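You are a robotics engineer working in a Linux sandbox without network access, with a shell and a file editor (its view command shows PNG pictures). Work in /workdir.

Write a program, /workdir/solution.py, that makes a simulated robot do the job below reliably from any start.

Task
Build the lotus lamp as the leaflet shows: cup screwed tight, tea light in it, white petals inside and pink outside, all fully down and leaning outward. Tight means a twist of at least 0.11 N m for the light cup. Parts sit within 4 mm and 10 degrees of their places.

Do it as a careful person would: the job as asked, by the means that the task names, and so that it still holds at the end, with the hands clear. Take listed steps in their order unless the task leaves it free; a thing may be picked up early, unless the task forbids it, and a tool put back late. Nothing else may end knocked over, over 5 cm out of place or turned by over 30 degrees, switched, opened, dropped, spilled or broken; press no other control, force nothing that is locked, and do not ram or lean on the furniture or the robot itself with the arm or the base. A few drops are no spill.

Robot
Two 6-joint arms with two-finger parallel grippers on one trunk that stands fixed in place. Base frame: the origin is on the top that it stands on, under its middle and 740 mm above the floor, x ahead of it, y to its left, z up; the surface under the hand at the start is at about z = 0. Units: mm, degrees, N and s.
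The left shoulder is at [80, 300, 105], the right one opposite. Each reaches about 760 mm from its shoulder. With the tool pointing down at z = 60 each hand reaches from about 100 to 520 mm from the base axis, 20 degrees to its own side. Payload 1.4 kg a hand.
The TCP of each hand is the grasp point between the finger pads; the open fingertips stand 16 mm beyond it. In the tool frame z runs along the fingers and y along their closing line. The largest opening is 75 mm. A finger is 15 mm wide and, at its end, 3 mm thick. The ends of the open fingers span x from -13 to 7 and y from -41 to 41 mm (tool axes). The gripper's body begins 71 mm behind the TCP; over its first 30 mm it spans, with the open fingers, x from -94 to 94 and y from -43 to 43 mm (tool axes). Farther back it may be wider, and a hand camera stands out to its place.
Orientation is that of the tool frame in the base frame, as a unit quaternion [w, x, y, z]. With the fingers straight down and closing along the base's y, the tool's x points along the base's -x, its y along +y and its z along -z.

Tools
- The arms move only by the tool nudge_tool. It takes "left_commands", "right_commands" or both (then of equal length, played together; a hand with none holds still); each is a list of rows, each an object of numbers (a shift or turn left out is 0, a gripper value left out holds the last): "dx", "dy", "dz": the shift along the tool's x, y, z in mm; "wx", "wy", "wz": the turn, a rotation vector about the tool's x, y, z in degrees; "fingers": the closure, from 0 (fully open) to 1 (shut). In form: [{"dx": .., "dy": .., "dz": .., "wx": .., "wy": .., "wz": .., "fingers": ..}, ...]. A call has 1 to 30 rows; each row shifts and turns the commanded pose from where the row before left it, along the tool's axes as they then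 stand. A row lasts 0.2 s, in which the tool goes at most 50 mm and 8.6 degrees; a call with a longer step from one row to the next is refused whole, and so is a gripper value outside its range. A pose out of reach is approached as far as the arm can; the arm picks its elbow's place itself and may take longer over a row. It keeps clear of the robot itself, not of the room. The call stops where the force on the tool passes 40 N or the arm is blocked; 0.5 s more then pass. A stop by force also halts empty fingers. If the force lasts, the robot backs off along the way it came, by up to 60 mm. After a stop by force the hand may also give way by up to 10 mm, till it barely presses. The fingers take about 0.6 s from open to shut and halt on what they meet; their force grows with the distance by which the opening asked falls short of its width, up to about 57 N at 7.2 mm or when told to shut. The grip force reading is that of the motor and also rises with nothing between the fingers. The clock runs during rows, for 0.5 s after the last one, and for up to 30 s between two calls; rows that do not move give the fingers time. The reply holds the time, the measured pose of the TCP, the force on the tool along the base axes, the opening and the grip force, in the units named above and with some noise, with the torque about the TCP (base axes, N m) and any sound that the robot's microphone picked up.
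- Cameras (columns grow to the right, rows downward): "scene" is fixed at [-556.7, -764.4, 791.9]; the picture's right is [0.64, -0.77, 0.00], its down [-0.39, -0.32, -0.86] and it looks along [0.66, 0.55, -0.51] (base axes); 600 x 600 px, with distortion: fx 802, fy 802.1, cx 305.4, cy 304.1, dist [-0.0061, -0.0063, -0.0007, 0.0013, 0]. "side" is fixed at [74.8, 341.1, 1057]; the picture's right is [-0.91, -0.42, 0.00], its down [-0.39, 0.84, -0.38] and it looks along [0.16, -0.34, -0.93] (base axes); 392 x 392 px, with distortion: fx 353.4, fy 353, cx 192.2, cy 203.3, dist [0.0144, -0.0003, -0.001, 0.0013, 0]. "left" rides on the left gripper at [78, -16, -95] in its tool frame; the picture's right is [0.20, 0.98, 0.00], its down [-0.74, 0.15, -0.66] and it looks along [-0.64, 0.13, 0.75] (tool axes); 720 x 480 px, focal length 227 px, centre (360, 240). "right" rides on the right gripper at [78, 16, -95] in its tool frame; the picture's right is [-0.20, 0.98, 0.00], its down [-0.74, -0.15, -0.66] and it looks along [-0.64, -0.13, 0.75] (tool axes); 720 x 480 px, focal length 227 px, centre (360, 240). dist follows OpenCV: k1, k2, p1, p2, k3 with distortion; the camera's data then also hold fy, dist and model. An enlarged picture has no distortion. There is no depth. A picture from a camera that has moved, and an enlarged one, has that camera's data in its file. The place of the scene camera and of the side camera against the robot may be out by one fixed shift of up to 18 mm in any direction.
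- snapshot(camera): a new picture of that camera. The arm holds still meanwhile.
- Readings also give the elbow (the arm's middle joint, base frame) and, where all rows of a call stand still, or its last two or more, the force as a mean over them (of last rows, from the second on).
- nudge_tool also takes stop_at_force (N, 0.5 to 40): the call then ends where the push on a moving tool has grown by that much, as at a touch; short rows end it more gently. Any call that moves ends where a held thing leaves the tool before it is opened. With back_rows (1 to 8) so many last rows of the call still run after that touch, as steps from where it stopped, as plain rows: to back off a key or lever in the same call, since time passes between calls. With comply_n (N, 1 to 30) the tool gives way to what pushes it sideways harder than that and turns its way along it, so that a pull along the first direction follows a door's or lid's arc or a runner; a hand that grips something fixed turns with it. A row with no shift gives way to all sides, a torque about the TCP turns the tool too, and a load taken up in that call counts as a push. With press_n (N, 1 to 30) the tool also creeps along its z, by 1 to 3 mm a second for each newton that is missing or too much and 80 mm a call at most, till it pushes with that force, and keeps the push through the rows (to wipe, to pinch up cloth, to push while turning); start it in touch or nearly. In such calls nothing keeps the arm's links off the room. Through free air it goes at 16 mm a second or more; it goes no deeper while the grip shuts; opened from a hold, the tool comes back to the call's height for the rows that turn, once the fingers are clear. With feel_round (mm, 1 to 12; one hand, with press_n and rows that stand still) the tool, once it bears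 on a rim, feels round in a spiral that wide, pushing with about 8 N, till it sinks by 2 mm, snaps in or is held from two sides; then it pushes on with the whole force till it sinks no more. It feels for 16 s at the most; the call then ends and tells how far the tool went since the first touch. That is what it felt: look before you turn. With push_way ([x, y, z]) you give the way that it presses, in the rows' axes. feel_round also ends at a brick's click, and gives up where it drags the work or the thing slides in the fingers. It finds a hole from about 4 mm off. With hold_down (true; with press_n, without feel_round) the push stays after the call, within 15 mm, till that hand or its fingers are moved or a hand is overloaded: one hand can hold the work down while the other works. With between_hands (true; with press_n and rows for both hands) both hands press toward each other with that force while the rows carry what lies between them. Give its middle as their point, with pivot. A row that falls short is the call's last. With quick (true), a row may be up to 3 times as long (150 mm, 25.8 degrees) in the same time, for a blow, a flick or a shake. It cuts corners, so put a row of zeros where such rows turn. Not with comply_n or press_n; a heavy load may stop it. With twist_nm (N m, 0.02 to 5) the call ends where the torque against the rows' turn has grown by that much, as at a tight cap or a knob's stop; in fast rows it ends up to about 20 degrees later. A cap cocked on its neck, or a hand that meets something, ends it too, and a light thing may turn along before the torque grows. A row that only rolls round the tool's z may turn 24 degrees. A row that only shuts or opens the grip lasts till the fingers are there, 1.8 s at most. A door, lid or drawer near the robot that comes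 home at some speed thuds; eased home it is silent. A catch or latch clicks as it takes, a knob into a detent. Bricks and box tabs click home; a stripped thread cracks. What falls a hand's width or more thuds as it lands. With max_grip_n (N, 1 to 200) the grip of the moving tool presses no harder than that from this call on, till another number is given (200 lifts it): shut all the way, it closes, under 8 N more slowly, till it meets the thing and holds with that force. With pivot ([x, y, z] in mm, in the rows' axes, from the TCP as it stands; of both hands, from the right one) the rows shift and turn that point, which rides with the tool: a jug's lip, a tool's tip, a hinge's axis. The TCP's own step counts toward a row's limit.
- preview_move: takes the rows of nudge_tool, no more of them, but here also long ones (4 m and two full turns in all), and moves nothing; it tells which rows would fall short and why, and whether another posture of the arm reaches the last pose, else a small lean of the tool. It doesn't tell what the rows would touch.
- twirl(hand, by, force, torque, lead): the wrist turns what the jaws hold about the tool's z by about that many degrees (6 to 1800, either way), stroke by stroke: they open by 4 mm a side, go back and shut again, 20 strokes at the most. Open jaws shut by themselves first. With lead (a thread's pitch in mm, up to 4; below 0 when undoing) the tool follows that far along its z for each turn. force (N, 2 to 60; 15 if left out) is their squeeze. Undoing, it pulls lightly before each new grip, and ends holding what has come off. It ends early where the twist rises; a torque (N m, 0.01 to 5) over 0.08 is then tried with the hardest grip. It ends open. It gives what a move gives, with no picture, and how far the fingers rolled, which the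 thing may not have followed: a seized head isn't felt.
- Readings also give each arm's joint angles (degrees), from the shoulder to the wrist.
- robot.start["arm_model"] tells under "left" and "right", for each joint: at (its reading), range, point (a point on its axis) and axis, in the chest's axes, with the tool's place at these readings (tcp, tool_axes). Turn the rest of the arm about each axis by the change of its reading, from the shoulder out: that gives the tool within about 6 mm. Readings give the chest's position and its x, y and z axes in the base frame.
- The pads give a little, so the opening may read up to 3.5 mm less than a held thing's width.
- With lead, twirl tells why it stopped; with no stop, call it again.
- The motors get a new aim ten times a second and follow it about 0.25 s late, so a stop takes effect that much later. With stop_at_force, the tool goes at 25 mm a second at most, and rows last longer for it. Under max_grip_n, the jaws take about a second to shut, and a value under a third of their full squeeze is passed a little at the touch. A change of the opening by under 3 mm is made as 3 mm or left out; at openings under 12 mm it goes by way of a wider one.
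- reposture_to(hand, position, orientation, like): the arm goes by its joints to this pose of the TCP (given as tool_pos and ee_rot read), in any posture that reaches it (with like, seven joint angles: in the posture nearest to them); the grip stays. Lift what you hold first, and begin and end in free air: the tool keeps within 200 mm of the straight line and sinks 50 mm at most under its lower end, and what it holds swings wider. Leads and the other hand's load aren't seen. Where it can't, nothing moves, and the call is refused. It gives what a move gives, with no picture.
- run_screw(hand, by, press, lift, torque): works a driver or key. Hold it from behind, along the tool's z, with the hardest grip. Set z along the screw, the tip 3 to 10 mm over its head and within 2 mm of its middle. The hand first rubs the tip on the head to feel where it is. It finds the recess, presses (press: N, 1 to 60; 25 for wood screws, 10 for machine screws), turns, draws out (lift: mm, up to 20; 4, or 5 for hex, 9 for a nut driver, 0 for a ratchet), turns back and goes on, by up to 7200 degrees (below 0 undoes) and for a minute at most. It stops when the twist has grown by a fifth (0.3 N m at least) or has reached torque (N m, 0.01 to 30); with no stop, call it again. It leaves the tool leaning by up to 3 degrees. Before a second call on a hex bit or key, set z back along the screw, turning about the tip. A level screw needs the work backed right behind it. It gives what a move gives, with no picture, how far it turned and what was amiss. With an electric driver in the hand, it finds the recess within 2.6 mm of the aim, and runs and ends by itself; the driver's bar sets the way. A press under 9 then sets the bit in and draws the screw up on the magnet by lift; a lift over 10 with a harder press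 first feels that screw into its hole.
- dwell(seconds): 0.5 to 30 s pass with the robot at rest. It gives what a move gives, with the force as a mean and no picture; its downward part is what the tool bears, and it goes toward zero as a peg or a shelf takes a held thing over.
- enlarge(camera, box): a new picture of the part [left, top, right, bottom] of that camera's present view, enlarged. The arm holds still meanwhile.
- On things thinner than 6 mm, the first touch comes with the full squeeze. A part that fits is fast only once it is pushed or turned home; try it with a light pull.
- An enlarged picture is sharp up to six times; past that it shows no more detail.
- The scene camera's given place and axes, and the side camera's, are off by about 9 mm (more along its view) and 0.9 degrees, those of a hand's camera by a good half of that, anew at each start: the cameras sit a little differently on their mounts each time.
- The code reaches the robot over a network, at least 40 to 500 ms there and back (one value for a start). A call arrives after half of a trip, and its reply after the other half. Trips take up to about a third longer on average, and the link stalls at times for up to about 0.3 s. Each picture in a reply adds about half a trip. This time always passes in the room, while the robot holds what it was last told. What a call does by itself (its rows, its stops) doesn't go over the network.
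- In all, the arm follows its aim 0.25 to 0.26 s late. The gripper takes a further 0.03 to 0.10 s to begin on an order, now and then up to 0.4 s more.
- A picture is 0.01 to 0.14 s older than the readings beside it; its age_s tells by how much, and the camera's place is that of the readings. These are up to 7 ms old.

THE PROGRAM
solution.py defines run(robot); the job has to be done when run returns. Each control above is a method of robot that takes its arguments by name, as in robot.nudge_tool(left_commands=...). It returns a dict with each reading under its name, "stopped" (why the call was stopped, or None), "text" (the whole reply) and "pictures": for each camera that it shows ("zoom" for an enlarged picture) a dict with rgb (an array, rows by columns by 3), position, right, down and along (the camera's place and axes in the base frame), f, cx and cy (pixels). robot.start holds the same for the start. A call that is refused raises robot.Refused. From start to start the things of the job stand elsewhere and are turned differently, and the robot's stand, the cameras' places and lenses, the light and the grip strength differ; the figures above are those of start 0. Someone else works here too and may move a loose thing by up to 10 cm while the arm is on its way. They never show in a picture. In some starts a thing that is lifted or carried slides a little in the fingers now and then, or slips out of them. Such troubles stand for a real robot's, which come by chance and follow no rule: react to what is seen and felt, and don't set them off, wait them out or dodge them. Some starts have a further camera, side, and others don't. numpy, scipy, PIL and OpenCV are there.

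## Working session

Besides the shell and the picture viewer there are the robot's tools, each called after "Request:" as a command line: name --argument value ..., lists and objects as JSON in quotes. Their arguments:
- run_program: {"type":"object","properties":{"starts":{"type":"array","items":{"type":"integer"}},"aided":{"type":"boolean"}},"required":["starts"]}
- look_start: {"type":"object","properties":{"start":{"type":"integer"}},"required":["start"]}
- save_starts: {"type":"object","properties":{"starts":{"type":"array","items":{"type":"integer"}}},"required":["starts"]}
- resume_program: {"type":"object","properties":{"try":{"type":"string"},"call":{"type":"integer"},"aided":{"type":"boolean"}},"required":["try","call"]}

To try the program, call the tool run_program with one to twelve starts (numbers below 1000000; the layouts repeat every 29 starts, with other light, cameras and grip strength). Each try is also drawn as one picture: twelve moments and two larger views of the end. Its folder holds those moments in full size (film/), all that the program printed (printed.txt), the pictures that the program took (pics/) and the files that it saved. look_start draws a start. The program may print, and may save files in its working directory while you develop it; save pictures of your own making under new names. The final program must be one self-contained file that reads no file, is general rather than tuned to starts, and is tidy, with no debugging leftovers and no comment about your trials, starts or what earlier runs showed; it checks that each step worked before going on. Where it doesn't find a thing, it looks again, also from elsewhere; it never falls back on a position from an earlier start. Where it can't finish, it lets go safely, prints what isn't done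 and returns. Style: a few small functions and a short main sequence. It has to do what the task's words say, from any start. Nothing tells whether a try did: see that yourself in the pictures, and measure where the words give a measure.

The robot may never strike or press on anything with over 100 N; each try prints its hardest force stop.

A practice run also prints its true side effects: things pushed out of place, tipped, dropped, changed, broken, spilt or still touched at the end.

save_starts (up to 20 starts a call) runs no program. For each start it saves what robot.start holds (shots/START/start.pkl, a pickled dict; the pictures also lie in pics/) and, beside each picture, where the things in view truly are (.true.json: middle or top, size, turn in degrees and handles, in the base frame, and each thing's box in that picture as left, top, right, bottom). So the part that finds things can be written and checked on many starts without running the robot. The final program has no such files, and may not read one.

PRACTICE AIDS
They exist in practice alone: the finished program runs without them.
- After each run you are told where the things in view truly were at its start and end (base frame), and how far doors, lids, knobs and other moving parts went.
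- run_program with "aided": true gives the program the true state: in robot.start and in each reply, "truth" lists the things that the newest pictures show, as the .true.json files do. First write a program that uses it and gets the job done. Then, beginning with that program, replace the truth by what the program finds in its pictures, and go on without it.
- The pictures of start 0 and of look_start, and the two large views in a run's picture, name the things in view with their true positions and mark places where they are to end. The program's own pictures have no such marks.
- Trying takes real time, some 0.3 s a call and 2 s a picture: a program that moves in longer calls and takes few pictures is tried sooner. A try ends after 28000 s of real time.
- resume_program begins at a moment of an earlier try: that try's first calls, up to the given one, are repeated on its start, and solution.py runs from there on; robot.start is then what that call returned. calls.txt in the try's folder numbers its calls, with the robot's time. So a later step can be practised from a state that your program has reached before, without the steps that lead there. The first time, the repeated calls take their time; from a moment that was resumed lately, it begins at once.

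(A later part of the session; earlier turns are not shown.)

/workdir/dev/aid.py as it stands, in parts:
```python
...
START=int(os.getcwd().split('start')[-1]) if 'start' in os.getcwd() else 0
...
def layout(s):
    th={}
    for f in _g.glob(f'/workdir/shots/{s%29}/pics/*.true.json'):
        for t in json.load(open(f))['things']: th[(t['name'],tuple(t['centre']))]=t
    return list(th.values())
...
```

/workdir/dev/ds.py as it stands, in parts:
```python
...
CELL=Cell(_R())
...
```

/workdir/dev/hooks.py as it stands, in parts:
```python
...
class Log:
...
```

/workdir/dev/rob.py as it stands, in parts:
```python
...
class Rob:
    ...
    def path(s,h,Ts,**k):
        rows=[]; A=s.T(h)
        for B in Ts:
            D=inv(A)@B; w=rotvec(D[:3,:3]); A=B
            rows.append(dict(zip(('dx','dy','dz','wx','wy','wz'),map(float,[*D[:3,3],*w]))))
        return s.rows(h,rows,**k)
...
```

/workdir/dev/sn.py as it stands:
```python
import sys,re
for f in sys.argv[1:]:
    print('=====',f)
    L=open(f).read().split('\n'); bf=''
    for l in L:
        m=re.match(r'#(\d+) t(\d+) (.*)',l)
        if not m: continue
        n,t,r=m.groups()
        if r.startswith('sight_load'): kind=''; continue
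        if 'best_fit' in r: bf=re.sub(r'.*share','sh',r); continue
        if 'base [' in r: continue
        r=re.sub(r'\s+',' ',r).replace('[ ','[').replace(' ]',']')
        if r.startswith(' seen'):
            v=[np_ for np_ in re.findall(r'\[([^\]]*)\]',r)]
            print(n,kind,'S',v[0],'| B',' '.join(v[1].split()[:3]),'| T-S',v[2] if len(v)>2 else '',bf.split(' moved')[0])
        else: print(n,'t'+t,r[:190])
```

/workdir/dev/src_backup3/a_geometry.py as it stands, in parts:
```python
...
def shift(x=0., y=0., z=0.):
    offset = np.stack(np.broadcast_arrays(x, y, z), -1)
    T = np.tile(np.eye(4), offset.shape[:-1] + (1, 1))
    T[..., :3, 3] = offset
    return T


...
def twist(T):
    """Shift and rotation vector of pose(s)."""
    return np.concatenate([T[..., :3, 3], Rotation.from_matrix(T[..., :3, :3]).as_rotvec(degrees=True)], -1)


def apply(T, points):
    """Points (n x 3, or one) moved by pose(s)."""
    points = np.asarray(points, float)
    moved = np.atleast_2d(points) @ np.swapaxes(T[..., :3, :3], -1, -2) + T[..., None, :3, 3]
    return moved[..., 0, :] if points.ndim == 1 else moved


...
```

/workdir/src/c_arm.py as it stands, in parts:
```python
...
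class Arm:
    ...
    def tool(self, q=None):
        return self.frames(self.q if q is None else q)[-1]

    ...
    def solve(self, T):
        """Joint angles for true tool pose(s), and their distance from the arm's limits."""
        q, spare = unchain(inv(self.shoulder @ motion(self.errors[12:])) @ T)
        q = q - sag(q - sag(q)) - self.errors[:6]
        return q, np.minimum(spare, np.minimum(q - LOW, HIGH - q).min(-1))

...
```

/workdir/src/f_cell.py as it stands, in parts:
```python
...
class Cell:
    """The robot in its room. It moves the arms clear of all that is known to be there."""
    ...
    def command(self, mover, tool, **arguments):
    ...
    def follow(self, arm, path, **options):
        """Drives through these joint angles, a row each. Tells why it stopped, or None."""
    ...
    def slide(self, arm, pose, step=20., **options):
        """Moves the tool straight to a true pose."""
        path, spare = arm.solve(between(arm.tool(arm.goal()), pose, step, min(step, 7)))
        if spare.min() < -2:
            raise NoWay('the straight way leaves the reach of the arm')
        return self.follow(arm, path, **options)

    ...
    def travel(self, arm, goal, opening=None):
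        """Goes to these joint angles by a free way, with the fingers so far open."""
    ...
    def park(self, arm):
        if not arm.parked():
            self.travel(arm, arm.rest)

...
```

View /workdir/dev/v.png

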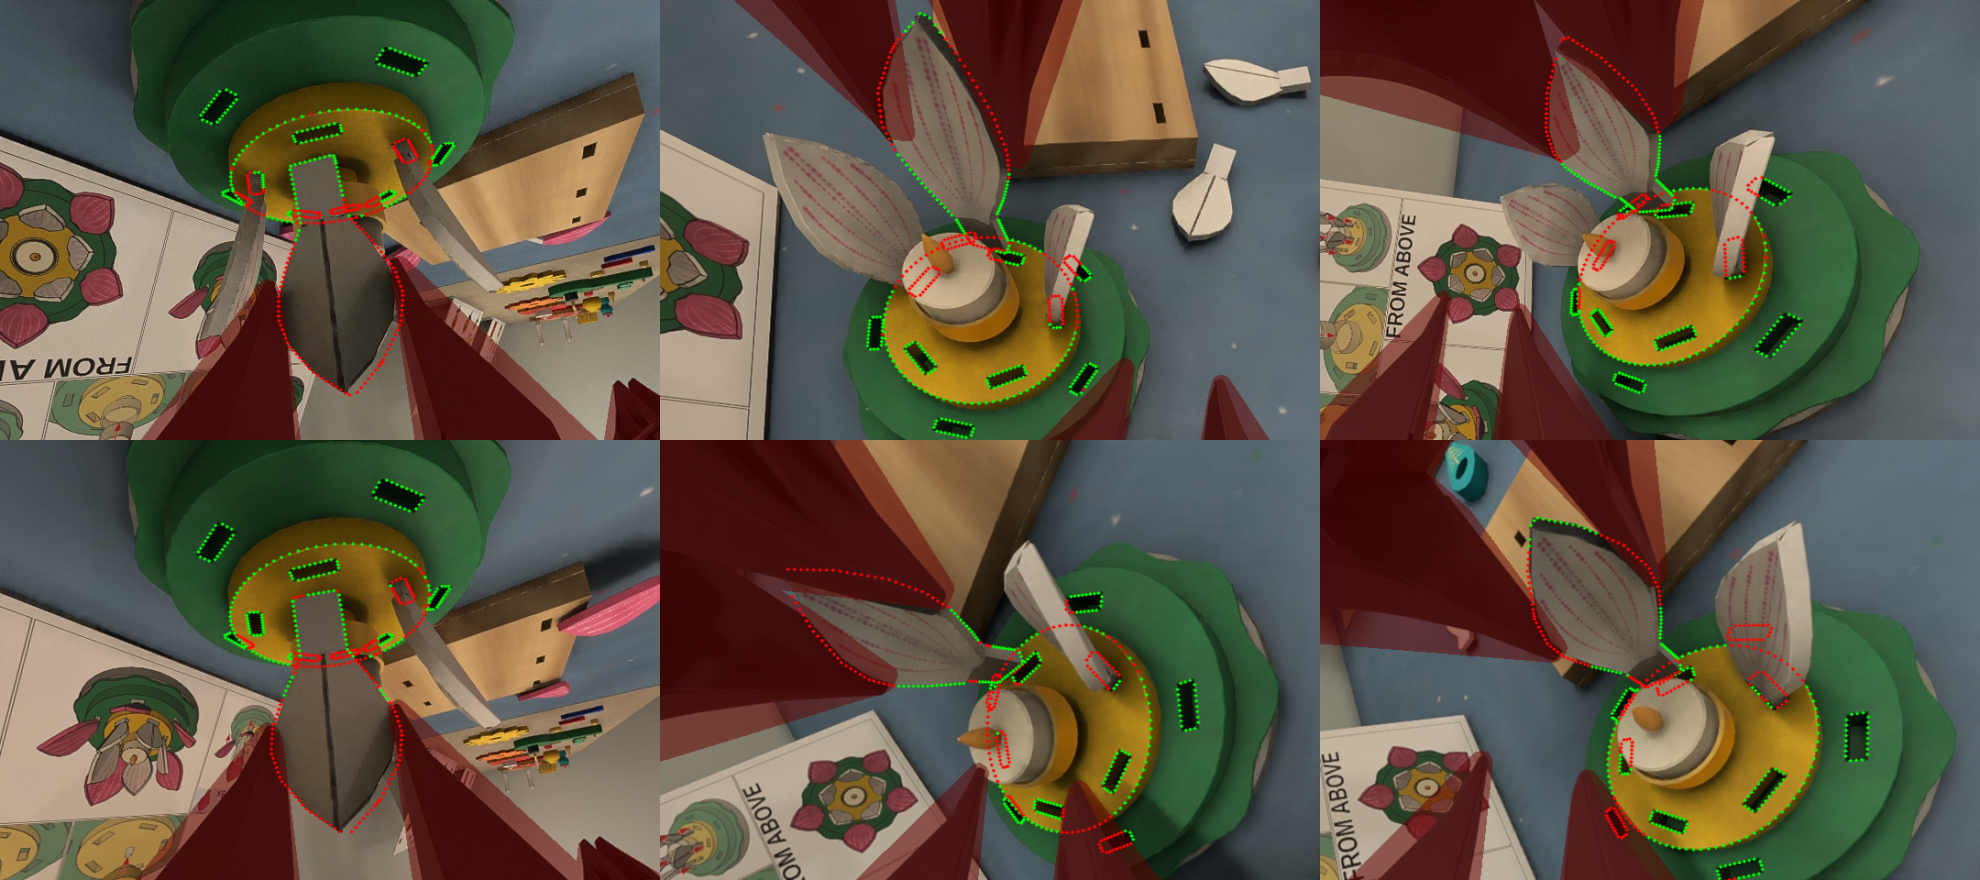

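```bash
cd /workdir; python3 dev/sn.py runs/045_start113/notes.txt | sed -n '/^73[0-9] /,$p' | cut -c1-190 | head -24; python3 dev/sn.py runs/045_start114/notes.txt | sed -n '/^28[0-9] /,/^42[0-9] /p' | cut -c1-190; grep -A14 "^#293 " runs/045_start114/log.txt | cut -c1-220
```

```text
731 t1322  width 42.4 of 46.5 slid [0.7 0. 0.5 -0. -0.2 0.]
733 t1325 seat right 4
742  S -3.6 -2.1 29.7 3.5 2.9 -0.9 | B 0.2 1.2 28.7 | T-S -1.7 1.6 -1.8 sh 0.90 n 155
747 t1354  sink False (0.9 1.4 22.6) (0.2 0.6 22.6) (-0.1 -0.8 21.4) (0.3 -0.0 22.5) |(0.8 -5.1 19.0)F8
755  S -0.1 7.5 25.8 5.1 -0.5 -0.5 | B 1.6 2. 26.6 | T-S 0.1 0.7 -1.2 sh 0.72 n 159
759 t1369  sink False (1.5 0.8 22.5) (-0.5 0.5 21.6) (0.3 0.0 22.5) |(0.7 -3.5 18.9)F6
767  S 0.3 5.3 28.5 4.4 1.5 0.9 | B 0.3 -0.3 28.1 | T-S -0.1 0.8 -1.8 sh 0.77 n 158
772 t1385  sink False (1.0 2.4 21.8) (-0.0 -0.7 22.9) (0.8 -0.4 21.7) (-0.2 0.5 22.4) |(-0.3 -4.5 19.4)F4
781  S 0.7 7.6 28. 6.3 1. 2.1 | B 1.5 2.4 28. | T-S -0.8 1.9 -2.5 sh 0.71 n 142
786 t1410  sink False (0.8 2.6 22.2) (-0.3 -0.4 22.5) (0.7 -0.2 22.5) (-0.7 -0.3 21.5) |(-1.2 -4.7 19.9)F6
788 t1412 seat right 4
797  S 0.3 3.8 27.4 1.7 -0.4 -1.4 | B 2. 2.4 27.5 | T-S -0.6 1.7 -1.4 sh 0.72 n 154
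802 t1436  sink False (-0.1 1.9 22.1) (0.6 0.0 22.4) (0.6 -0.1 22.4) (-0.6 -0.2 21.7) |(0.2 -3.5 19.2)F7
810  S 0.5 5. 27.8 3.1 0.7 1.8 | B 0.7 1.7 28.3 | T-S -0.9 0.7 -1. sh 0.64 n 123
815 t1453  sink False (-0.6 2.0 21.9) (0.9 -0.9 22.5) (0.6 0.5 21.3) (-0.5 -0.2 22.4) |(0.1 -2.5 18.6)F5
823  S -0.7 4.3 27.8 3.1 0.4 -0.9 | B -0.4 1.8 27.5 | T-S -0.6 1. -2. sh 0.66 n 118
828 t1470  sink False (0.7 2.4 22.0) (0.1 -0.8 21.7) (-0.4 0.6 22.1) (0.7 0.4 22.1) |(0.1 -2.6 19.0)F5
836  S -0.2 3.8 27.8 1.4 1.1 1.4 | B 0.3 1.8 27.8 | T-S -0.8 1.5 -1.7 sh 0.72 n 138
837 t1479 hand_over right tab
843 t1493 seize left white petal tab
849 t1502  width 16.4 of 18.0 slid [-0.8 -0. 0.5 -0. -0.2 -0.]
851 t1505 time limit
281 t658  width 42.4 of 46.5 slid [-0.9 0. 0.1 0. -0. 0.]
283 t661 seat right 4
292  S -0.9 0. 30.5 3. 0.2 -5.7 | B 0.3 0.9 28.8 | T-S -1.2 1.5 -1.6 sh 0.68 n 130
297 t691  sink False (-0.6 -0.6 23.4) (0.5 0.5 22.0) (1.0 -0.2 20.7) (0.1 -0.6 22.9) |(0.6 -4.0 19.1)F8
305  S 0.4 4.2 29.1 2.6 -0.3 1.3 | B 0.8 0.3 28.6 | T-S -0.5 1.3 -2.1 sh 0.74 n 156
307 t706  sink False (-0.0 0.3 23.6) |(-0.1 -4.1 19.6)F8
315  S -0.1 3.5 28. 3.6 0.2 -1.1 | B 0.3 0.6 28.6 | T-S -1.3 1.6 -1.3 sh 0.76 n 161
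317 t721  sink False (0.0 -0.3 24.2) |(-0.3 -3.5 18.8)F8
325  S -0.2 2.1 29.7 0.8 0.2 3. | B -0.4 0.1 29.4 | T-S -0.6 0.7 -1.6 sh 0.87 n 156
330 t741  sink False (-0.4 0.8 22.8) (0.4 -0.5 23.0) (-0.0 -0.7 21.1) (0.3 0.4 22.6) |(0.5 -2.5 18.6)F7
332 t744 seat right 4
341  S -0.4 3.3 29.4 3.2 0.3 0.4 | B 0.6 0.8 29.3 | T-S -0.5 0.5 -1.5 sh 0.87 n 149
344 t768  sink False (-0.2 0.4 22.8) (0.3 0.0 23.3) |(-1.3 -4.9 19.0)F5
352  S 0.5 0.6 29.5 0.6 -0. -1.6 | B 0.1 1.4 28.7 | T-S -1.5 1.1 -1.3 sh 0.78 n 137
356 t791  sink False (-0.3 0.6 23.7) (0.6 0.7 22.3) (0.1 -0.4 21.1) |(-0.4 -2.1 18.6)F5
364  S -0.5 3.1 30.4 1.6 0.1 0.8 | B -1.5 0.7 29.5 | T-S -0.9 1.3 -2.3 sh 0.85 n 157
368 t810  sink False (-0.2 0.9 23.9) (0.9 0.1 22.6) (0.1 0.3 22.0) |(-1.5 -4.7 19.1)F6
376  S -0.6 0.9 28.7 -0.6 -0.7 0.4 | B 0.2 1.4 28.8 | T-S -0.9 0.4 -0.3 sh 0.68 n 131
381 t830  sink False (-0.1 0.6 22.4) (-0.3 0.9 23.9) (0.1 -0.6 22.2) (0.5 0.4 21.4) |(-0.3 -1.9 18.7)F5
383 t833 seat right 4
392  S -0.4 3.3 29.5 2.4 0.9 1.3 | B -0.3 1.5 29.6 | T-S -1.3 0.8 -1.5 sh 0.81 n 139
394 t853  sink False (0.3 0.3 23.5) |(-0.3 -1.4 18.9)F5
402  S 0.7 3.4 29.6 2.5 -0.2 -0.5 | B 1. 0.8 29.4 | T-S -0.8 1.1 -1.7 sh 0.75 n 137
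407 t874  sink False (-0.7 1.4 23.9) (0.5 -1.2 21.9) (-1.0 -0.2 21.9) (0.4 0.2 22.3) |(0.4 -1.3 18.5)F3
415  S -0.7 1.5 29.9 0.4 -0.1 4.1 | B -0.5 0.1 29.3 | T-S -0.3 -0.2 -1.7 sh 0.64 n 102
422 t901  sink True (-0.8 0.1 24.6) (0.2 -0.7 22.1) (-0.4 0.7 21.9) (0.9 -0.8 22.5) |(0.6 -0.1 14.0)F1 |(0.3 0.2 8.8)F2 |(0.2 -2.4 0.5)F6
#293 t=683.2 nudge_tool right n=5  [375.9, -41.4, 130.1] F [0.5, 0.8, 0.5] M [-0.03, 0.01, 0.02] w 42.4 17.7 
    lag [1.02 0.14 1.27] [0.13 0.13 0.23] q [ 31.   6. 105.  33. -29. -34.]
#294 t=685.2 nudge_tool right n=5  [374.4, -42.3, 128.7] F [2.5, 0.4, 1.2] M [-0.01, 0.03, -0.03] w 42.4 17.2 
    lag [ 0.34 -0.37  1.24] [0.27 0.04 0.39] q [ 31.   5. 106.  33. -29. -34.]
#295 t=687.2 nudge_tool right n=5  [374.2, -41.4, 127.4] F [2.5, 1.2, 1.8] M [0.03, 0.02, 0.05] w 42.4 17.5 
    lag [-0.5   0.22 -0.05] [0.2  0.07 0.57] q [ 31.   5. 106.  33. -29. -34.]
#296 t=689.2 nudge_tool right n=5  [375.2, -41.2, 129.6] F [0.6, 0.5, 1.4] M [-0.04, 0.06, 0.02] w 42.4 17.4 
    lag [-0.4   0.96  0.89] [0.14 0.13 0.23] q [ 31.   6. 105.  33. -28. -34.]
#297 t=691.3 nudge_tool right n=5 {'stop_at_force': 20} [375.7, -38.9, 125.7] F [1.3, -2.5, 8.3] M [-0.12, 0.04, 0.0] w 42.4 18.1 
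    lag [0.14 3.18 5.36] [1.16 0.01 0.6 ] q [ 31.   6. 106.  31. -29. -34.]
==   sink False (-0.6 -0.6 23.4) (0.5 0.5 22.0) (1.0 -0.2 20.7) (0.1 -0.6 22.9) |(0.6 -4.0 19.1)F8
#298 t=692.7 nudge_tool right n=2  [376.2, -38.6, 134.2] F [-0.2, -0.4, 0.1] M [0.03, -0.02, 0.01] w 42.4 17.1 
    lag [ 0.46  0.39 -0.37] [ 0.  0. -0.] q [ 31.   6. 104.  33. -29. -34.]
#299 t=693.9 nudge_tool right n=1  [376.0, -41.4, 138.7] F [3.0, 2.3, 0.9] M [0.03, 0.02, 0.05] w 42.4 17.9 
    lag [ 1.08  0.24 -0.14] [0.31 0.32 0.15] q [ 31.   5. 103.  35. -29. -34.]
```

```bash
cd /workdir; cat > dev/t27.py <<'E'
from ds import *
D=pickle.load(open('/workdir/dev/ds045.pkl','rb'))
E=[]
for s in D:
    R=[d['arms'][s['arm']=='right']['reading'] for d in s['views']]
    if len(R)==3: E.append([np.r_[(b-a)[:3,3],twist(inv(a)@b)[3:]] for a,b in zip(R,R[1:])])
E=np.array(E); print(E.mean(0),E.std(0)/2**.5)
# reading vs camera pose
E=[]
for s in D:
    for d in s['views']:
        a=CELL.arms[d['arm']=='right']; R=d['arms'][d['arm']=='right']['reading']; p=d['pic']
        C=np.eye(4); C[:3,:3]=np.array([p[k] for k in('right','down','along')]).T; C[:3,3]=p['position']
        E.append(twist(inv(R@a.lens)@C))
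print(np.mean(E,0),np.std(E,0))
for t in layout(3):
    if t['name']=='lotus petal': print(t['size'],end=' ')
for p in(WHITE,PINK):
    V=np.vstack([c for _,c in p.solids]); print(V.min(0),V.max(0),np.ptp(V,axis=0))
print(D[0]['views'][0]['pic'])
E
python3 dev/t27.py; cat start0/pics/000_left.json | head -40
```

```text
[[-0.09  0.   -0.2  -0.    0.01  0.  ]
 [-0.02 -0.01 -0.08 -0.    0.01  0.  ]] [[0.12 0.1  0.21 0.05 0.05 0.05]
 [0.06 0.07 0.1  0.04 0.03 0.03]]
[ 0.07  0.11  0.7   0.01 -0.    0.01] [0.92 0.99 1.66 0.08 0.08 0.07]
[55.0, 57.0, 82.0] [55.0, 57.0, 82.0] [55.0, 57.0, 82.0] [55.0, 57.0, 82.0] [55.0, 57.0, 82.0] [46.0, 29.0, 91.0] [46.0, 29.0, 91.0] [46.0, 29.0, 91.0] [46.0, 29.0, 91.0] [46.0, 29.0, 91.0] [-23.25  -4.87   0.  ] [23.25 24.15 91.42] [46.5  29.02 91.42]
[-27.67  -3.81   0.  ] [27.67 52.68 82.15] [55.35 56.49 82.15]
{'position': array([381.2,  33.2, 200.5]), 'right': array([-1.  ,  0.04,  0.03]), 'down': array([0.05, 0.76, 0.64]), 'along': array([ 0.  ,  0.65, -0.76]), 'f': 379.6, 'cx': 352.5, 'cy': 307.7, 'age_s': 0.014}
{"position": [321.3, 282.1, 227.6], "right": [-0.2063, 0.9785, -0.0054], "down": [0.737, 0.1591, 0.6569], "along": [0.6436, 0.1316, -0.7539], "f": 227.2, "cx": 360.0, "cy": 240.0, "age_s": 0.047}
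```

```bash
cd /workdir; cat > dev/e_fric2.py <<'E'
from aid import *
POST=[[31,6,105,33,-29,-34],[43,24,84,33,10,11],[30,30,80,20,30,40],[20,35,70,60,-10,60],[45,10,100,10,20,-30],[35,20,95,60,-25,20]]
PROF={'now':[1,1,.6,.3,0],'ease':[1,1,.6,.35,.2,.1,.05,0],'slow':[1,1,.85,.7,.55,.4,.3,.2,.1,0],'fine':[1,1,.6,.4,.3,.22,.16,.11,.07,.04,.02,0]}
def run(robot):
    R=Log(robot); cell=Cell(R); arm=cell.arms[START%2]; rec=[]
    for a in cell.arms: cell.park(a)
    for n in range(2):
        q=np.array(POST[(START//2+3*n)%6],float)*[-arm.side,1,1,1,-arm.side,-arm.side]
        T=arm.tool(q); T[2,3]=175; q=arm.solve(T)[0]
        cell.travel(arm,q); point=apply(inv(T),T[:3,3]-[0,0,55])
        goal,above=arm.solve(shift(z=[0,9])@T)[0]
        up=np.copysign(np.maximum(abs(above-goal),STICKING),above-goal)
        for rep in range(6):
            for name,p in PROF.items():
                aim=shift(*RNG.normal(0,.6,3))@T
                lag=lambda P:apply(arm.tool(),point)-apply(P,point)
                cell.follow(arm,arm.solve(aim)[0]+up*np.array(p)[:,None]); a=lag(aim)
                cell.command(arm,'dwell',seconds=.6); b=lag(aim)
                step=(1.6,.6)[rep%2]
                cell.slide(arm,shift(z=-3)@aim,step); c=lag(shift(z=-3)@aim)
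                rec.append((n,name,step,a,b,c))
    pickle.dump(rec,open('rec.pkl','wb'))
E
cat > solution.py <<'E'
import sys; sys.path.insert(0,'/workdir/dev')
from e_fric2 import run
E
```

```text
(no output)
```

Request:
run_program --starts '[0,1,2,3,4,5]'

```text
start 0: the program ran to its end; ended at 249 s after 148 calls; force stops 0; side effects: none; picture: runs/046_start0/film.png
truly, at the start (base frame, mm): lotus base middle [387.0, 7.0, 32.0], turned 94.0 degrees; lotus petal middle [273.0, 288.0, 24.0], turned -112.0 degrees; lotus petal middle [301.0, 412.0, 4.0], turned 36.0 degrees; lotus petal middle [165.0, -50.0, 4.0], turned -142.0 degrees; lotus petal middle [499.0, 151.0, 4.0], turned 177.0 degrees; lotus petal middle [349.0, 134.0, 23.0], turned -2.0 degrees; lotus petal middle [531.0, -272.0, 4.0], turned -66.0 degrees; lotus petal middle [104.0, -152.0, 11.0], turned 57.0 degrees; lotus petal middle [401.0, -358.0, 11.0], turned -80.0 degrees; lotus petal middle [206.0, -285.0, 4.0], turned 92.0 degrees; lotus petal middle [206.0, -148.0, 11.0], turned -162.0 degrees; battery tea light middle [248.0, 9.0, 23.0], turned -107.0 degrees; light cup middle [195.0, 187.0, 14.0], turned -120.0 degrees; petal rack middle [347.0, 225.0, 14.0], turned -90.0 degrees; petal rack middle [347.0, -225.0, 14.0], turned -90.0 degrees; tail feather middle [407.0, -457.0, 10.0], turned -2.0 degrees
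truly, at the end (base frame, mm): lotus base middle [387.0, 7.0, 32.0], turned 94.0 degrees; lotus petal middle [273.0, 288.0, 24.0], turned -112.0 degrees; lotus petal middle [301.0, 412.0, 4.0], turned 36.0 degrees; lotus petal middle [165.0, -50.0, 4.0], turned -142.0 degrees; lotus petal middle [499.0, 151.0, 4.0], turned 177.0 degrees; lotus petal middle [349.0, 134.0, 23.0], turned -2.0 degrees; lotus petal middle [531.0, -272.0, 4.0], turned -66.0 degrees; lotus petal middle [104.0, -152.0, 11.0], turned 57.0 degrees; lotus petal middle [401.0, -358.0, 11.0], turned -80.0 degrees; lotus petal middle [206.0, -285.0, 4.0], turned 92.0 degrees; lotus petal middle [206.0, -148.0, 11.0], turned -162.0 degrees; battery tea light middle [248.0, 9.0, 23.0], turned -107.0 degrees; light cup middle [195.0, 187.0, 14.0], turned -120.0 degrees; leaflet middle [646.0, 0.0, 133.0], turned -90.0 degrees; tail feather middle [262.0, -458.0, 10.0], turned 0.0 degrees; tail feather middle [335.0, -457.0, 10.0], turned 1.0 degrees

start 1: the program ran to its end; ended at 241 s after 148 calls; force stops 0; side effects: none; picture: runs/046_start1/film.png
truly, at the start (base frame, mm): lotus base middle [408.0, 181.0, 32.0], turned -87.0 degrees; lotus petal middle [149.0, 207.0, 4.0], turned 42.0 degrees; lotus petal middle [332.0, 644.0, 4.0], turned -17.0 degrees; lotus petal middle [139.0, 443.0, 4.0], turned 124.0 degrees; lotus petal middle [502.0, 342.0, 4.0], turned -128.0 degrees; lotus petal middle [164.0, 323.0, 4.0], turned -31.0 degrees; lotus petal middle [485.0, -154.0, 4.0], turned 169.0 degrees; lotus petal middle [150.0, 37.0, 11.0], turned 71.0 degrees; lotus petal middle [195.0, -51.0, 11.0], turned -92.0 degrees; lotus petal middle [497.0, -25.0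, 11.0], turned 157.0 degrees; lotus petal middle [156.0, -134.0, 11.0], turned -94.0 degrees; battery tea light middle [249.0, 147.0, 23.0], turned -146.0 degrees; light cup middle [252.0, 250.0, 14.0], turned -90.0 degrees; tail feather middle [407.0, -257.0, 10.0], turned -2.0 degrees; tail feather middle [335.0, -257.0, 10.0], turned 1.0 degrees; tail feather middle [482.0, -257.0, 10.0], turned 2.0 degrees
truly, at the end (base frame, mm): lotus base middle [408.0, 181.0, 32.0], turned -87.0 degrees; lotus petal middle [149.0, 207.0, 4.0], turned 42.0 degrees; lotus petal middle [332.0, 644.0, 4.0], turned -17.0 degrees; lotus petal middle [139.0, 443.0, 4.0], turned 124.0 degrees; lotus petal middle [502.0, 342.0, 4.0], turned -128.0 degrees; lotus petal middle [164.0, 323.0, 4.0], turned -31.0 degrees; lotus petal middle [485.0, -154.0, 4.0], turned 169.0 degrees; lotus petal middle [150.0, 37.0, 11.0], turned 71.0 degrees; lotus petal middle [195.0, -51.0, 11.0], turned -92.0 degrees; lotus petal middle [497.0, -25.0, 11.0], turned 157.0 degrees; lotus petal middle [156.0, -134.0, 11.0], turned -94.0 degrees; battery tea light middle [249.0, 147.0, 23.0], turned -146.0 degrees; light cup middle [252.0, 250.0, 14.0], turned -90.0 degrees; petal rack middle [347.0, -25.0, 14.0], turned -90.0 degrees; tail feather middle [482.0, -257.0, 10.0], turned 2.0 degrees; tail feather middle [407.0, -257.0, 10.0], turned -2.0 degrees

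start 2: the program ran to its end; ended at 237 s after 148 calls; force stops 0; side effects: none; picture: runs/046_start2/film.png
truly, at the start (base frame, mm): lotus base middle [429.0, 104.0, 32.0], turned -88.0 degrees; lotus petal middle [303.0, 463.0, 17.0], turned -170.0 degrees; lotus petal middle [161.0, 311.0, 4.0], turned 38.0 degrees; lotus petal middle [441.0, 268.0, 22.0], turned 108.0 degrees; lotus petal middle [561.0, 413.0, 4.0], turned -175.0 degrees; lotus petal middle [164.0, 179.0, 4.0], turned 128.0 degrees; lotus petal middle [183.0, 92.0, 11.0], turned -84.0 degrees; lotus petal middle [495.0, -92.0, 4.0], turned -90.0 degrees; lotus petal middle [229.0, -107.0, 20.0], turned -93.0 degrees; lotus petal middle [223.0, -213.0, 11.0], turned 31.0 degrees; lotus petal middle [181.0, -52.0, 11.0], turned 24.0 degrees; battery tea light middle [276.0, 52.0, 23.0], turned -148.0 degrees; light cup middle [280.0, 183.0, 14.0], turned -96.0 degrees; petal rack middle [347.0, 325.0, 14.0], turned -90.0 degrees; tail feather middle [407.0, -357.0, 10.0], turned -2.0 degrees; tail feather middle [335.0, -357.0, 10.0], turned 1.0 degrees
truly, at the end (base frame, mm): lotus base middle [429.0, 104.0, 32.0], turned -88.0 degrees; lotus petal middle [303.0, 463.0, 17.0], turned -170.0 degrees; lotus petal middle [161.0, 311.0, 4.0], turned 38.0 degrees; lotus petal middle [441.0, 268.0, 22.0], turned 108.0 degrees; lotus petal middle [561.0, 413.0, 4.0], turned -175.0 degrees; lotus petal middle [164.0, 179.0, 4.0], turned 128.0 degrees; lotus petal middle [183.0, 92.0, 11.0], turned -84.0 degrees; lotus petal middle [495.0, -92.0, 4.0], turned -90.0 degrees; lotus petal middle [229.0, -107.0, 20.0], turned -93.0 degrees; lotus petal middle [223.0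, -213.0, 11.0], turned 31.0 degrees; lotus petal middle [181.0, -52.0, 11.0], turned 24.0 degrees; battery tea light middle [276.0, 52.0, 23.0], turned -148.0 degrees; light cup middle [280.0, 183.0, 14.0], turned -96.0 degrees; leaflet middle [638.0, 87.0, 133.0], turned -89.0 degrees; petal rack middle [347.0, -125.0, 14.0], turned -90.0 degrees; tail feather middle [262.0, -358.0, 10.0], turned 0.0 degrees

start 3: the program ran to its end; ended at 270 s after 148 calls; force stops 0; side effects: none; picture: runs/046_start3/film.png
truly, at the start (base frame, mm): lotus base middle [394.0, -111.0, 32.0], turned -86.0 degrees; lotus petal middle [559.0, 189.0, 4.0], turned -11.0 degrees; lotus petal middle [397.0, 286.0, 4.0], turned -70.0 degrees; lotus petal middle [135.0, 116.0, 4.0], turned -163.0 degrees; lotus petal middle [428.0, 167.0, 48.0], turned -90.0 degrees; lotus petal middle [497.0, 61.0, 4.0], turned -158.0 degrees; lotus petal middle [155.0, -426.0, 11.0], turned -2.0 degrees; lotus petal middle [157.0, -199.0, 11.0], turned -97.0 degrees; lotus petal middle [370.0, -448.0, 18.0], turned -51.0 degrees; lotus petal middle [212.0, -344.0, 4.0], turned 154.0 degrees; lotus petal middle [520.0, -409.0, 11.0], turned 86.0 degrees; battery tea light middle [243.0, -35.0, 23.0], turned 162.0 degrees; light cup middle [185.0, 49.0, 14.0], turned -24.0 degrees; petal rack middle [347.0, -325.0, 14.0], turned -90.0 degrees; petal rack middle [347.0, 125.0, 14.0], turned -90.0 degrees; tail feather middle [407.0, -557.0, 10.0], turned -2.0 degrees
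truly, at the end (base frame, mm): lotus base middle [394.0, -111.0, 32.0], turned -86.0 degrees; lotus petal middle [559.0, 189.0, 4.0], turned -11.0 degrees; lotus petal middle [397.0, 286.0, 4.0], turned -70.0 degrees; lotus petal middle [135.0, 116.0, 4.0], turned -163.0 degrees; lotus petal middle [428.0, 167.0, 48.0], turned -90.0 degrees; lotus petal middle [497.0, 61.0, 4.0], turned -158.0 degrees; lotus petal middle [155.0, -426.0, 11.0], turned -2.0 degrees; lotus petal middle [157.0, -199.0, 11.0], turned -97.0 degrees; lotus petal middle [370.0, -448.0, 18.0], turned -51.0 degrees; lotus petal middle [212.0, -344.0, 4.0], turned 154.0 degrees; lotus petal middle [520.0, -409.0, 11.0], turned 86.0 degrees; battery tea light middle [243.0, -35.0, 23.0], turned 162.0 degrees; light cup middle [185.0, 49.0, 14.0], turned -24.0 degrees; leaflet middle [649.0, -116.0, 133.0], turned -90.0 degrees; petal rack middle [347.0, 125.0, 14.0], turned -90.0 degrees; long minute hand middle [179.0, 588.0, 5.0], turned -84.0 degrees

start 4: the program crashed; ended at 5 s after 2 calls; force stops 0; side effects: none; picture: runs/046_start4/film.png
truly, at the start (base frame, mm): lotus base middle [424.0, -90.0, 32.0], turned -86.0 degrees; lotus petal middle [140.0, 20.0, 4.0], turned -14.0 degrees; lotus petal middle [97.0, -109.0, 4.0], turned 95.0 degrees; lotus petal middle [329.0, 283.0, 4.0], turned -155.0 degrees; lotus petal middle [528.0, 225.0, 4.0], turned -95.0 degrees; lotus petal middle [428.0, 83.0, 48.0], turned -90.0 degrees; lotus petal middle [188.0, -379.0, 11.0], turned 165.0 degrees; lotus petal middle [494.0, -278.0, 11.0], turned -43.0 degrees; lotus petal middle [305.0, -469.0, 11.0], turned 159.0 degrees; lotus petal middle [268.0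, -172.0, 11.0], turned -46.0 degrees; lotus petal middle [430.0, -274.0, 27.0], turned 95.0 degrees; battery tea light middle [271.0, -78.0, 23.0], turned 26.0 degrees; light cup middle [137.0, -244.0, 14.0], turned -86.0 degrees; petal rack middle [347.0, -325.0, 14.0], turned -90.0 degrees; petal rack middle [347.0, 125.0, 14.0], turned -90.0 degrees; tail feather middle [407.0, -557.0, 10.0], turned -2.0 degrees
truly, at the end (base frame, mm): lotus base middle [424.0, -90.0, 32.0], turned -86.0 degrees; lotus petal middle [140.0, 20.0, 4.0], turned -14.0 degrees; lotus petal middle [97.0, -109.0, 4.0], turned 95.0 degrees; lotus petal middle [329.0, 283.0, 4.0], turned -155.0 degrees; lotus petal middle [528.0, 225.0, 4.0], turned -95.0 degrees; lotus petal middle [428.0, 83.0, 48.0], turned -90.0 degrees; lotus petal middle [188.0, -379.0, 11.0], turned 165.0 degrees; lotus petal middle [494.0, -278.0, 11.0], turned -43.0 degrees; lotus petal middle [305.0, -469.0, 11.0], turned 159.0 degrees; lotus petal middle [268.0, -172.0, 11.0], turned -46.0 degrees; lotus petal middle [430.0, -274.0, 27.0], turned 95.0 degrees; battery tea light middle [271.0, -78.0, 23.0], turned 26.0 degrees; light cup middle [137.0, -244.0, 14.0], turned -86.0 degrees; tail feather middle [262.0, -558.0, 10.0], turned 0.0 degrees; tail feather middle [335.0, -557.0, 10.0], turned 1.0 degrees; long minute hand middle [179.0, 588.0, 5.0], turned -84.0 degrees
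Traceback (most recent call last):
  File "/workdir/dev/e_fric2.py", line 10, in run
    cell.travel(arm,q); point=apply(inv(T),T[:3,3]-[0,0,55])
    ~~~~~~~~~~~^^^^^^^
  File "/workdir/src/f_cell.py", line 192, in travel
    for end in self.route(arm, goal):
               ~~~~~~~~~~^^^^^^^^^^^
  File "/workdir/src/f_cell.py", line 163, in route
    raise NoWay('no room for the %s arm at its goal' % arm.name)
load.NoWay: no room for the left arm at its goal

start 5: the program crashed; ended at 5 s after 2 calls; force stops 0; side effects: none; picture: runs/046_start5/film.png
truly, at the start (base frame, mm): lotus base middle [438.0, 223.0, 32.0], turned -180.0 degrees; lotus petal middle [120.0, 504.0, 4.0], turned -12.0 degrees; lotus petal middle [353.0, 622.0, 4.0], turned 48.0 degrees; lotus petal middle [260.0, 247.0, 4.0], turned -70.0 degrees; lotus petal middle [173.0, 365.0, 4.0], turned -42.0 degrees; lotus petal middle [500.0, 344.0, 4.0], turned -159.0 degrees; lotus petal middle [188.0, 73.0, 11.0], turned 37.0 degrees; lotus petal middle [509.0, -81.0, 11.0], turned 32.0 degrees; lotus petal middle [500.0, 69.0, 11.0], turned 45.0 degrees; lotus petal middle [367.0, 100.0, 11.0], turned 108.0 degrees; lotus petal middle [371.0, -209.0, 4.0], turned 180.0 degrees; battery tea light middle [194.0, -69.0, 23.0], turned -118.0 degrees; light cup middle [164.0, 197.0, 14.0], turned 24.0 degrees; tail feather middle [408.0, -258.0, 10.0], turned -4.0 degrees; tail feather middle [334.0, -258.0, 10.0], turned 2.0 degrees; tail feather middle [482.0, -257.0, 10.0], turned 2.0 degrees
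truly, at the end (base frame, mm): lotus base middle [438.0, 223.0, 32.0], turned -180.0 degrees; lotus petal middle [353.0, 622.0, 4.0], turned 48.0 degrees; lotus petal middle [260.0, 247.0, 4.0], turned -70.0 degrees; lotus petal middle [173.0, 365.0, 4.0], turned -42.0 degrees; lotus petal middle [500.0, 344.0, 4.0], turned -159.0 degrees; lotus petal middle [188.0, 73.0, 11.0], turned 37.0 degrees; lotus petal middle [509.0, -81.0, 11.0], turned 32.0 degrees; lotus petal middle [500.0, 69.0, 11.0], turned 45.0 degrees; lotus petal middle [367.0, 100.0, 11.0], turned 108.0 degrees; lotus petal middle [371.0, -209.0, 4.0], turned 180.0 degrees; battery tea light middle [194.0, -69.0, 23.0], turned -118.0 degrees; light cup middle [164.0, 197.0, 14.0], turned 24.0 degrees; petal rack middle [347.0, 425.0, 14.0], turned -90.0 degrees; empty peacock plaque middle [364.0, -520.0, 20.0], turned -90.0 degrees; plaque jig middle [364.0, -520.0, 9.0], turned -90.0 degrees; tail feather middle [262.0, -258.0, 10.0], turned 0.0 degrees
Traceback (most recent call last):
  File "/workdir/dev/e_fric2.py", line 10, in run
    cell.travel(arm,q); point=apply(inv(T),T[:3,3]-[0,0,55])
    ~~~~~~~~~~~^^^^^^^
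  File "/workdir/src/f_cell.py", line 192, in travel
    for end in self.route(arm, goal):
               ~~~~~~~~~~^^^^^^^^^^^
  File "/workdir/src/f_cell.py", line 163, in route
    raise NoWay('no room for the %s arm at its goal' % arm.name)
load.NoWay: no room for the right arm at its goal
```

```bash
cd /workdir; cat > dev/t28.py <<'E'
from load import *
import glob,collections
S=collections.defaultdict(list)
for f in sorted(glob.glob('/workdir/runs/046_start*/rec.pkl')):
    rec=pickle.load(open(f,'rb'))
    for n in range(2):
        for name in('now','ease','slow','fine'):
            r=[x for x in rec if x[0]==n and x[1]==name]; a,b,c=[np.array([x[k] for x in r]) for k in(3,4,5)]
            print(f[-14:-8],n,name,'lag',a.mean(0).round(1),'sd',a.std(0,ddof=1).round(2),'creep',(b-a).mean(0).round(1),'then',[((c-a)[k::2].mean(0).round(1),c[k::2].std(0,ddof=1).round(1)) for k in(0,1)])
            S[name].append([a.var(0,ddof=1),((b-a)**2).mean(0),((c-a.mean(0))[::2]**2).mean(0),((c-a.mean(0))[1::2]**2).mean(0)])
for k,v in S.items(): print(k,np.sqrt(np.mean(v,0)).round(2).tolist())
E
cd dev; python3 t28.py | sed 's/array//g'
```

```text
start0 0 now lag [-2.3 -0.6  0.3] sd [0.44 0.58 1.44] creep [-0.1  0.  -0. ] then [(([-0. ,  0.1,  0.7]), ([0.7, 0.8, 1.3])), (([0.1, 0.2, 0.5]), ([0.5, 0.4, 1.4]))]
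start0 0 ease lag [-2.1 -0.7  1.1] sd [0.45 0.48 1.28] creep [-0.  0. -0.] then [(([ 0.1, -0. , -0.3]), ([0.4, 0.5, 1. ])), (([-0.3,  0.1,  0.4]), ([0.4, 0.9, 1.6]))]
start0 0 slow lag [-1.9 -0.8  1.3] sd [0.58 0.58 1.23] creep [ 0.1  0.  -0. ] then [(([-0.1, -0. , -0.2]), ([0.5, 0.8, 1.1])), (([-0.2, -0. ,  0.4]), ([0.1, 0.6, 1.5]))]
start0 0 fine lag [-2.1 -0.6  1.5] sd [0.4  0.81 1.54] creep [-0.   0.1 -0. ] then [(([-0.3, -0.3, -0.1]), ([0.3, 0.4, 1.3])), (([-0.4,  0.2, -0.1]), ([0.2, 0.8, 1.3]))]
start0 1 now lag [-1.4 -0.7  1.6] sd [0.69 1.51 3.95] creep [-0.  -0.   0.2] then [(([ 0.2,  1. , -1.3]), ([0.5, 0.9, 1.3])), (([-0.2, -0.5, -2. ]), ([0.9, 0.9, 1.4]))]
start0 1 ease lag [-1.4 -0.   0.1] sd [0.54 0.8  1.71] creep [-0.  0. -0.] then [(([ 0.2, -0.2, -0.2]), ([0.3, 0.8, 1. ])), (([-0.1, -0.2, -0.6]), ([1. , 1. , 1.5]))]
start0 1 slow lag [-1.7 -0.3  0.3] sd [0.5  0.81 3.24] creep [-0.1  0.1 -0.1] then [(([ 0.1, -0.6,  0.8]), ([0.6, 1.2, 1.1])), (([-0.4, -0.2, -1.8]), ([0.5, 0.4, 1.1]))]
start0 1 fine lag [-1.7 -0.5 -0.4] sd [0.38 0.65 1.72] creep [-0.1  0.  -0. ] then [(([ 0.1, -0.1, -0.4]), ([0.3, 1.3, 1.2])), (([-0.1, -0. , -0.7]), ([0.6, 0.4, 1.3]))]
start1 0 now lag [-2.9  1.  -0. ] sd [0.79 1.42 0.24] creep [-0. -0. -0.] then [(([0.2, 0.4, 0.1]), ([0.7, 1.2, 1.7])), (([ 0.3, -0.2, -0. ]), ([0.4, 1. , 0.3]))]
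start1 0 ease lag [-3.1  1.3 -0.3] sd [0.39 1.01 0.75] creep [ 0.  0. -0.] then [(([ 0.5, -0.1,  1.1]), ([0.5, 1.3, 0.9])), (([ 0.5, -0.4,  0. ]), ([0.3, 0.5, 0.2]))]
start1 0 slow lag [-2.5  1.6  0.3] sd [0.36 0.81 0.7 ] creep [-0.  -0.  -0.1] then [(([ 0.1, -0.1, -0.4]), ([0.4, 1.7, 0.9])), (([-0.4, -0.6,  0.2]), ([0.7, 0.9, 0.6]))]
start1 0 fine lag [-2.6  1.6 -0.1] sd [0.73 1.07 0.68] creep [-0.  -0.1 -0. ] then [(([0.3, 0.2, 0.8]), ([1.2, 1.1, 0.3])), (([0.3, 0. , 0.5]), ([0.5, 0.7, 0.5]))]
start1 1 now lag [-2.4  2.6 -1.7] sd [0.83 2.09 3.18] creep [-0.1  0.  -0.1] then [(([ 0.1, -2.4, -2. ]), ([0.6, 0.5, 2.5])), (([-1.1, -0.5, -1.4]), ([0.6, 0.8, 0.5]))]
start1 1 ease lag [-2.9  1.7 -2.3] sd [1.03 1.13 4.21] creep [-0.  -0.   0.1] then [(([-0.8, -1.5, -3.4]), ([0.1, 0.5, 0.8])), (([0.3, 0.2, 1.4]), ([0.5, 0.5, 0.5]))]
start1 1 slow lag [-3.4  1.6 -3.7] sd [0.98 0.69 1.1 ] creep [-0.  -0.1  0.2] then [(([ 0.2, -0.6, -0.3]), ([0.6, 0.5, 0.9])), (([0.4, 0. , 0.1]), ([0.5, 0. , 1.5]))]
start1 1 fine lag [-3.3  1.2 -3.8] sd [0.84 0.21 1.8 ] creep [0.1 0.  0. ] then [(([ 0.3, -0.1, -0.7]), ([0.6, 0.7, 1. ])), (([-0.2,  0.1,  0.1]), ([0.4, 0.3, 1.2]))]
start2 0 now lag [ 2.3  2.  -2.4] sd [2.19 0.83 1.67] creep [ 0.1  0.  -0.1] then [(([-0.1,  0. , -0.3]), ([2.3, 0.4, 1.4])), (([-0.9, -0.2,  0. ]), ([2.4, 0.3, 0.9]))]
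start2 0 ease lag [ 1.3  1.9 -2.4] sd [1.78 0.36 1.01] creep [-0.  -0.   0.1] then [(([0.5, 0.1, 0.4]), ([1.9, 0.5, 1.9])), (([0.9, 0. , 0.1]), ([1.7, 0.7, 1.2]))]
start2 0 slow lag [ 2.5  1.7 -2.8] sd [1.86 0.19 1.27] creep [-0.  0. -0.] then [(([-0. ,  0.2, -0.1]), ([2.1, 0.3, 1.3])), (([-0.8,  0.5,  0.5]), ([2. , 0.4, 0.3]))]
start2 0 fine lag [ 2.7  1.  -2.8] sd [1.77 0.71 1.05] creep [-0.1  0.  -0. ] then [(([-0. , -0.1,  0.2]), ([1.9, 0.6, 1.5])), (([-0.3,  0.9, -0.9]), ([2.1, 0.4, 1. ]))]
start2 1 now lag [ 4.6  0.7 -2.1] sd [0.9  1.04 0.83] creep [-0.1 -0.  -0.1] then [(([-0.2, -0.1,  0.6]), ([1.1, 0.7, 0.8])), (([-0.9,  0.6, -0.3]), ([0.6, 1.1, 1.1]))]
start2 1 ease lag [ 4.2  0.8 -1.9] sd [0.69 0.75 0.64] creep [-0.  -0.  -0.1] then [(([-0.1,  0.2,  0. ]), ([0.9, 0.7, 0.8])), (([0.1, 0.3, 0.4]), ([0.7, 0.9, 1.4]))]
start2 1 slow lag [ 4.   1.4 -2.2] sd [0.55 0.53 0.91] creep [-0.  -0.  -0.1] then [(([ 0.4, -0.1, -0. ]), ([0.5, 1.4, 0.6])), (([-0.1,  0.1,  0.3]), ([0.2, 0.7, 0.6]))]
start2 1 fine lag [ 4.3  1.  -2. ] sd [0.89 0.64 0.96] creep [ 0.  -0.1 -0. ] then [(([-0.1,  0. , -0.3]), ([0.2, 1.2, 0.5])), (([0.5, 0.4, 0.2]), ([0.8, 0.7, 1. ]))]
start3 0 now lag [-0.4 -0.2 -2.5] sd [0.7  1.05 1.45] creep [-0.1 -0.1 -0.1] then [(([-0. ,  0.2,  0.4]), ([0.3, 0.7, 0.8])), (([ 0.2, -0.9,  0.1]), ([0.9, 0.7, 0.9]))]
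start3 0 ease lag [-0.6 -0.8 -2.7] sd [0.54 0.86 0.5 ] creep [ 0.  -0.1 -0.1] then [(([-0.1, -0. , -0.4]), ([0.6, 0.7, 0.5])), (([0.7, 1. , 1. ]), ([0.6, 0.4, 0.6]))]
start3 0 slow lag [-0.6 -0.8 -2.7] sd [0.83 0.48 0.76] creep [-0. -0.  0.] then [(([ 0.2, -0.1,  0.1]), ([0.5, 0.5, 1.5])), (([ 0.3,  0.1, -0.8]), ([0.4, 0.2, 1. ]))]
start3 0 fine lag [-0.9 -0.7 -2.6] sd [0.82 0.42 0.84] creep [ 0. -0.  0.] then [(([-0. ,  0.1,  0. ]), ([0.7, 0.4, 1. ])), (([ 0.3,  0.2, -0.5]), ([1.1, 0.6, 0.5]))]
start3 1 now lag [ 0.1  0.6 -1.1] sd [0.54 1.51 0.56] creep [-0.  -0.1 -0.2] then [(([-0.1, -0.6, -0.8]), ([1.3, 1.8, 0.3])), (([ 0.3, -0.8,  0.2]), ([1.6, 1.4, 1.1]))]
start3 1 ease lag [ 0.1 -0.5 -1.8] sd [0.74 0.65 0.82] creep [ 0.1 -0.1 -0.4] then [(([ 0.6, -0.1,  0.1]), ([0.4, 0.7, 0.2])), (([ 0.3,  0. , -0.1]), ([0.3, 0.7, 1. ]))]
start3 1 slow lag [ 0.3  0.  -1.5] sd [0.66 0.73 0.98] creep [ 0.1 -0.1 -0.1] then [(([ 0.6, -0.1, -0. ]), ([0.5, 1.6, 0.3])), (([ 0.3, -1.3,  0.2]), ([1.4, 1. , 1.3]))]
start3 1 fine lag [ 0.6 -0.4 -1.6] sd [0.63 0.58 0.43] creep [ 0.  -0.  -0.1] then [(([-0.6, -0. , -0.1]), ([1. , 1.5, 1. ])), (([ 0.3, -0.3,  0.8]), ([1. , 0.9, 0.6]))]
now [[1.02, 1.33, 2.05], [0.14, 0.1, 0.29], [0.97, 1.01, 1.38], [1.05, 1.04, 1.39]]
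ease [[0.88, 0.79, 1.77], [0.06, 0.09, 0.32], [0.78, 0.76, 1.07], [0.81, 0.69, 1.01]]
slow [[0.9, 0.63, 1.49], [0.16, 0.12, 0.23], [0.83, 0.93, 0.91], [0.86, 0.76, 1.0]]
fine [[0.9, 0.68, 1.22], [0.12, 0.1, 0.1], [0.91, 0.82, 0.94], [0.9, 0.71, 1.19]]
```

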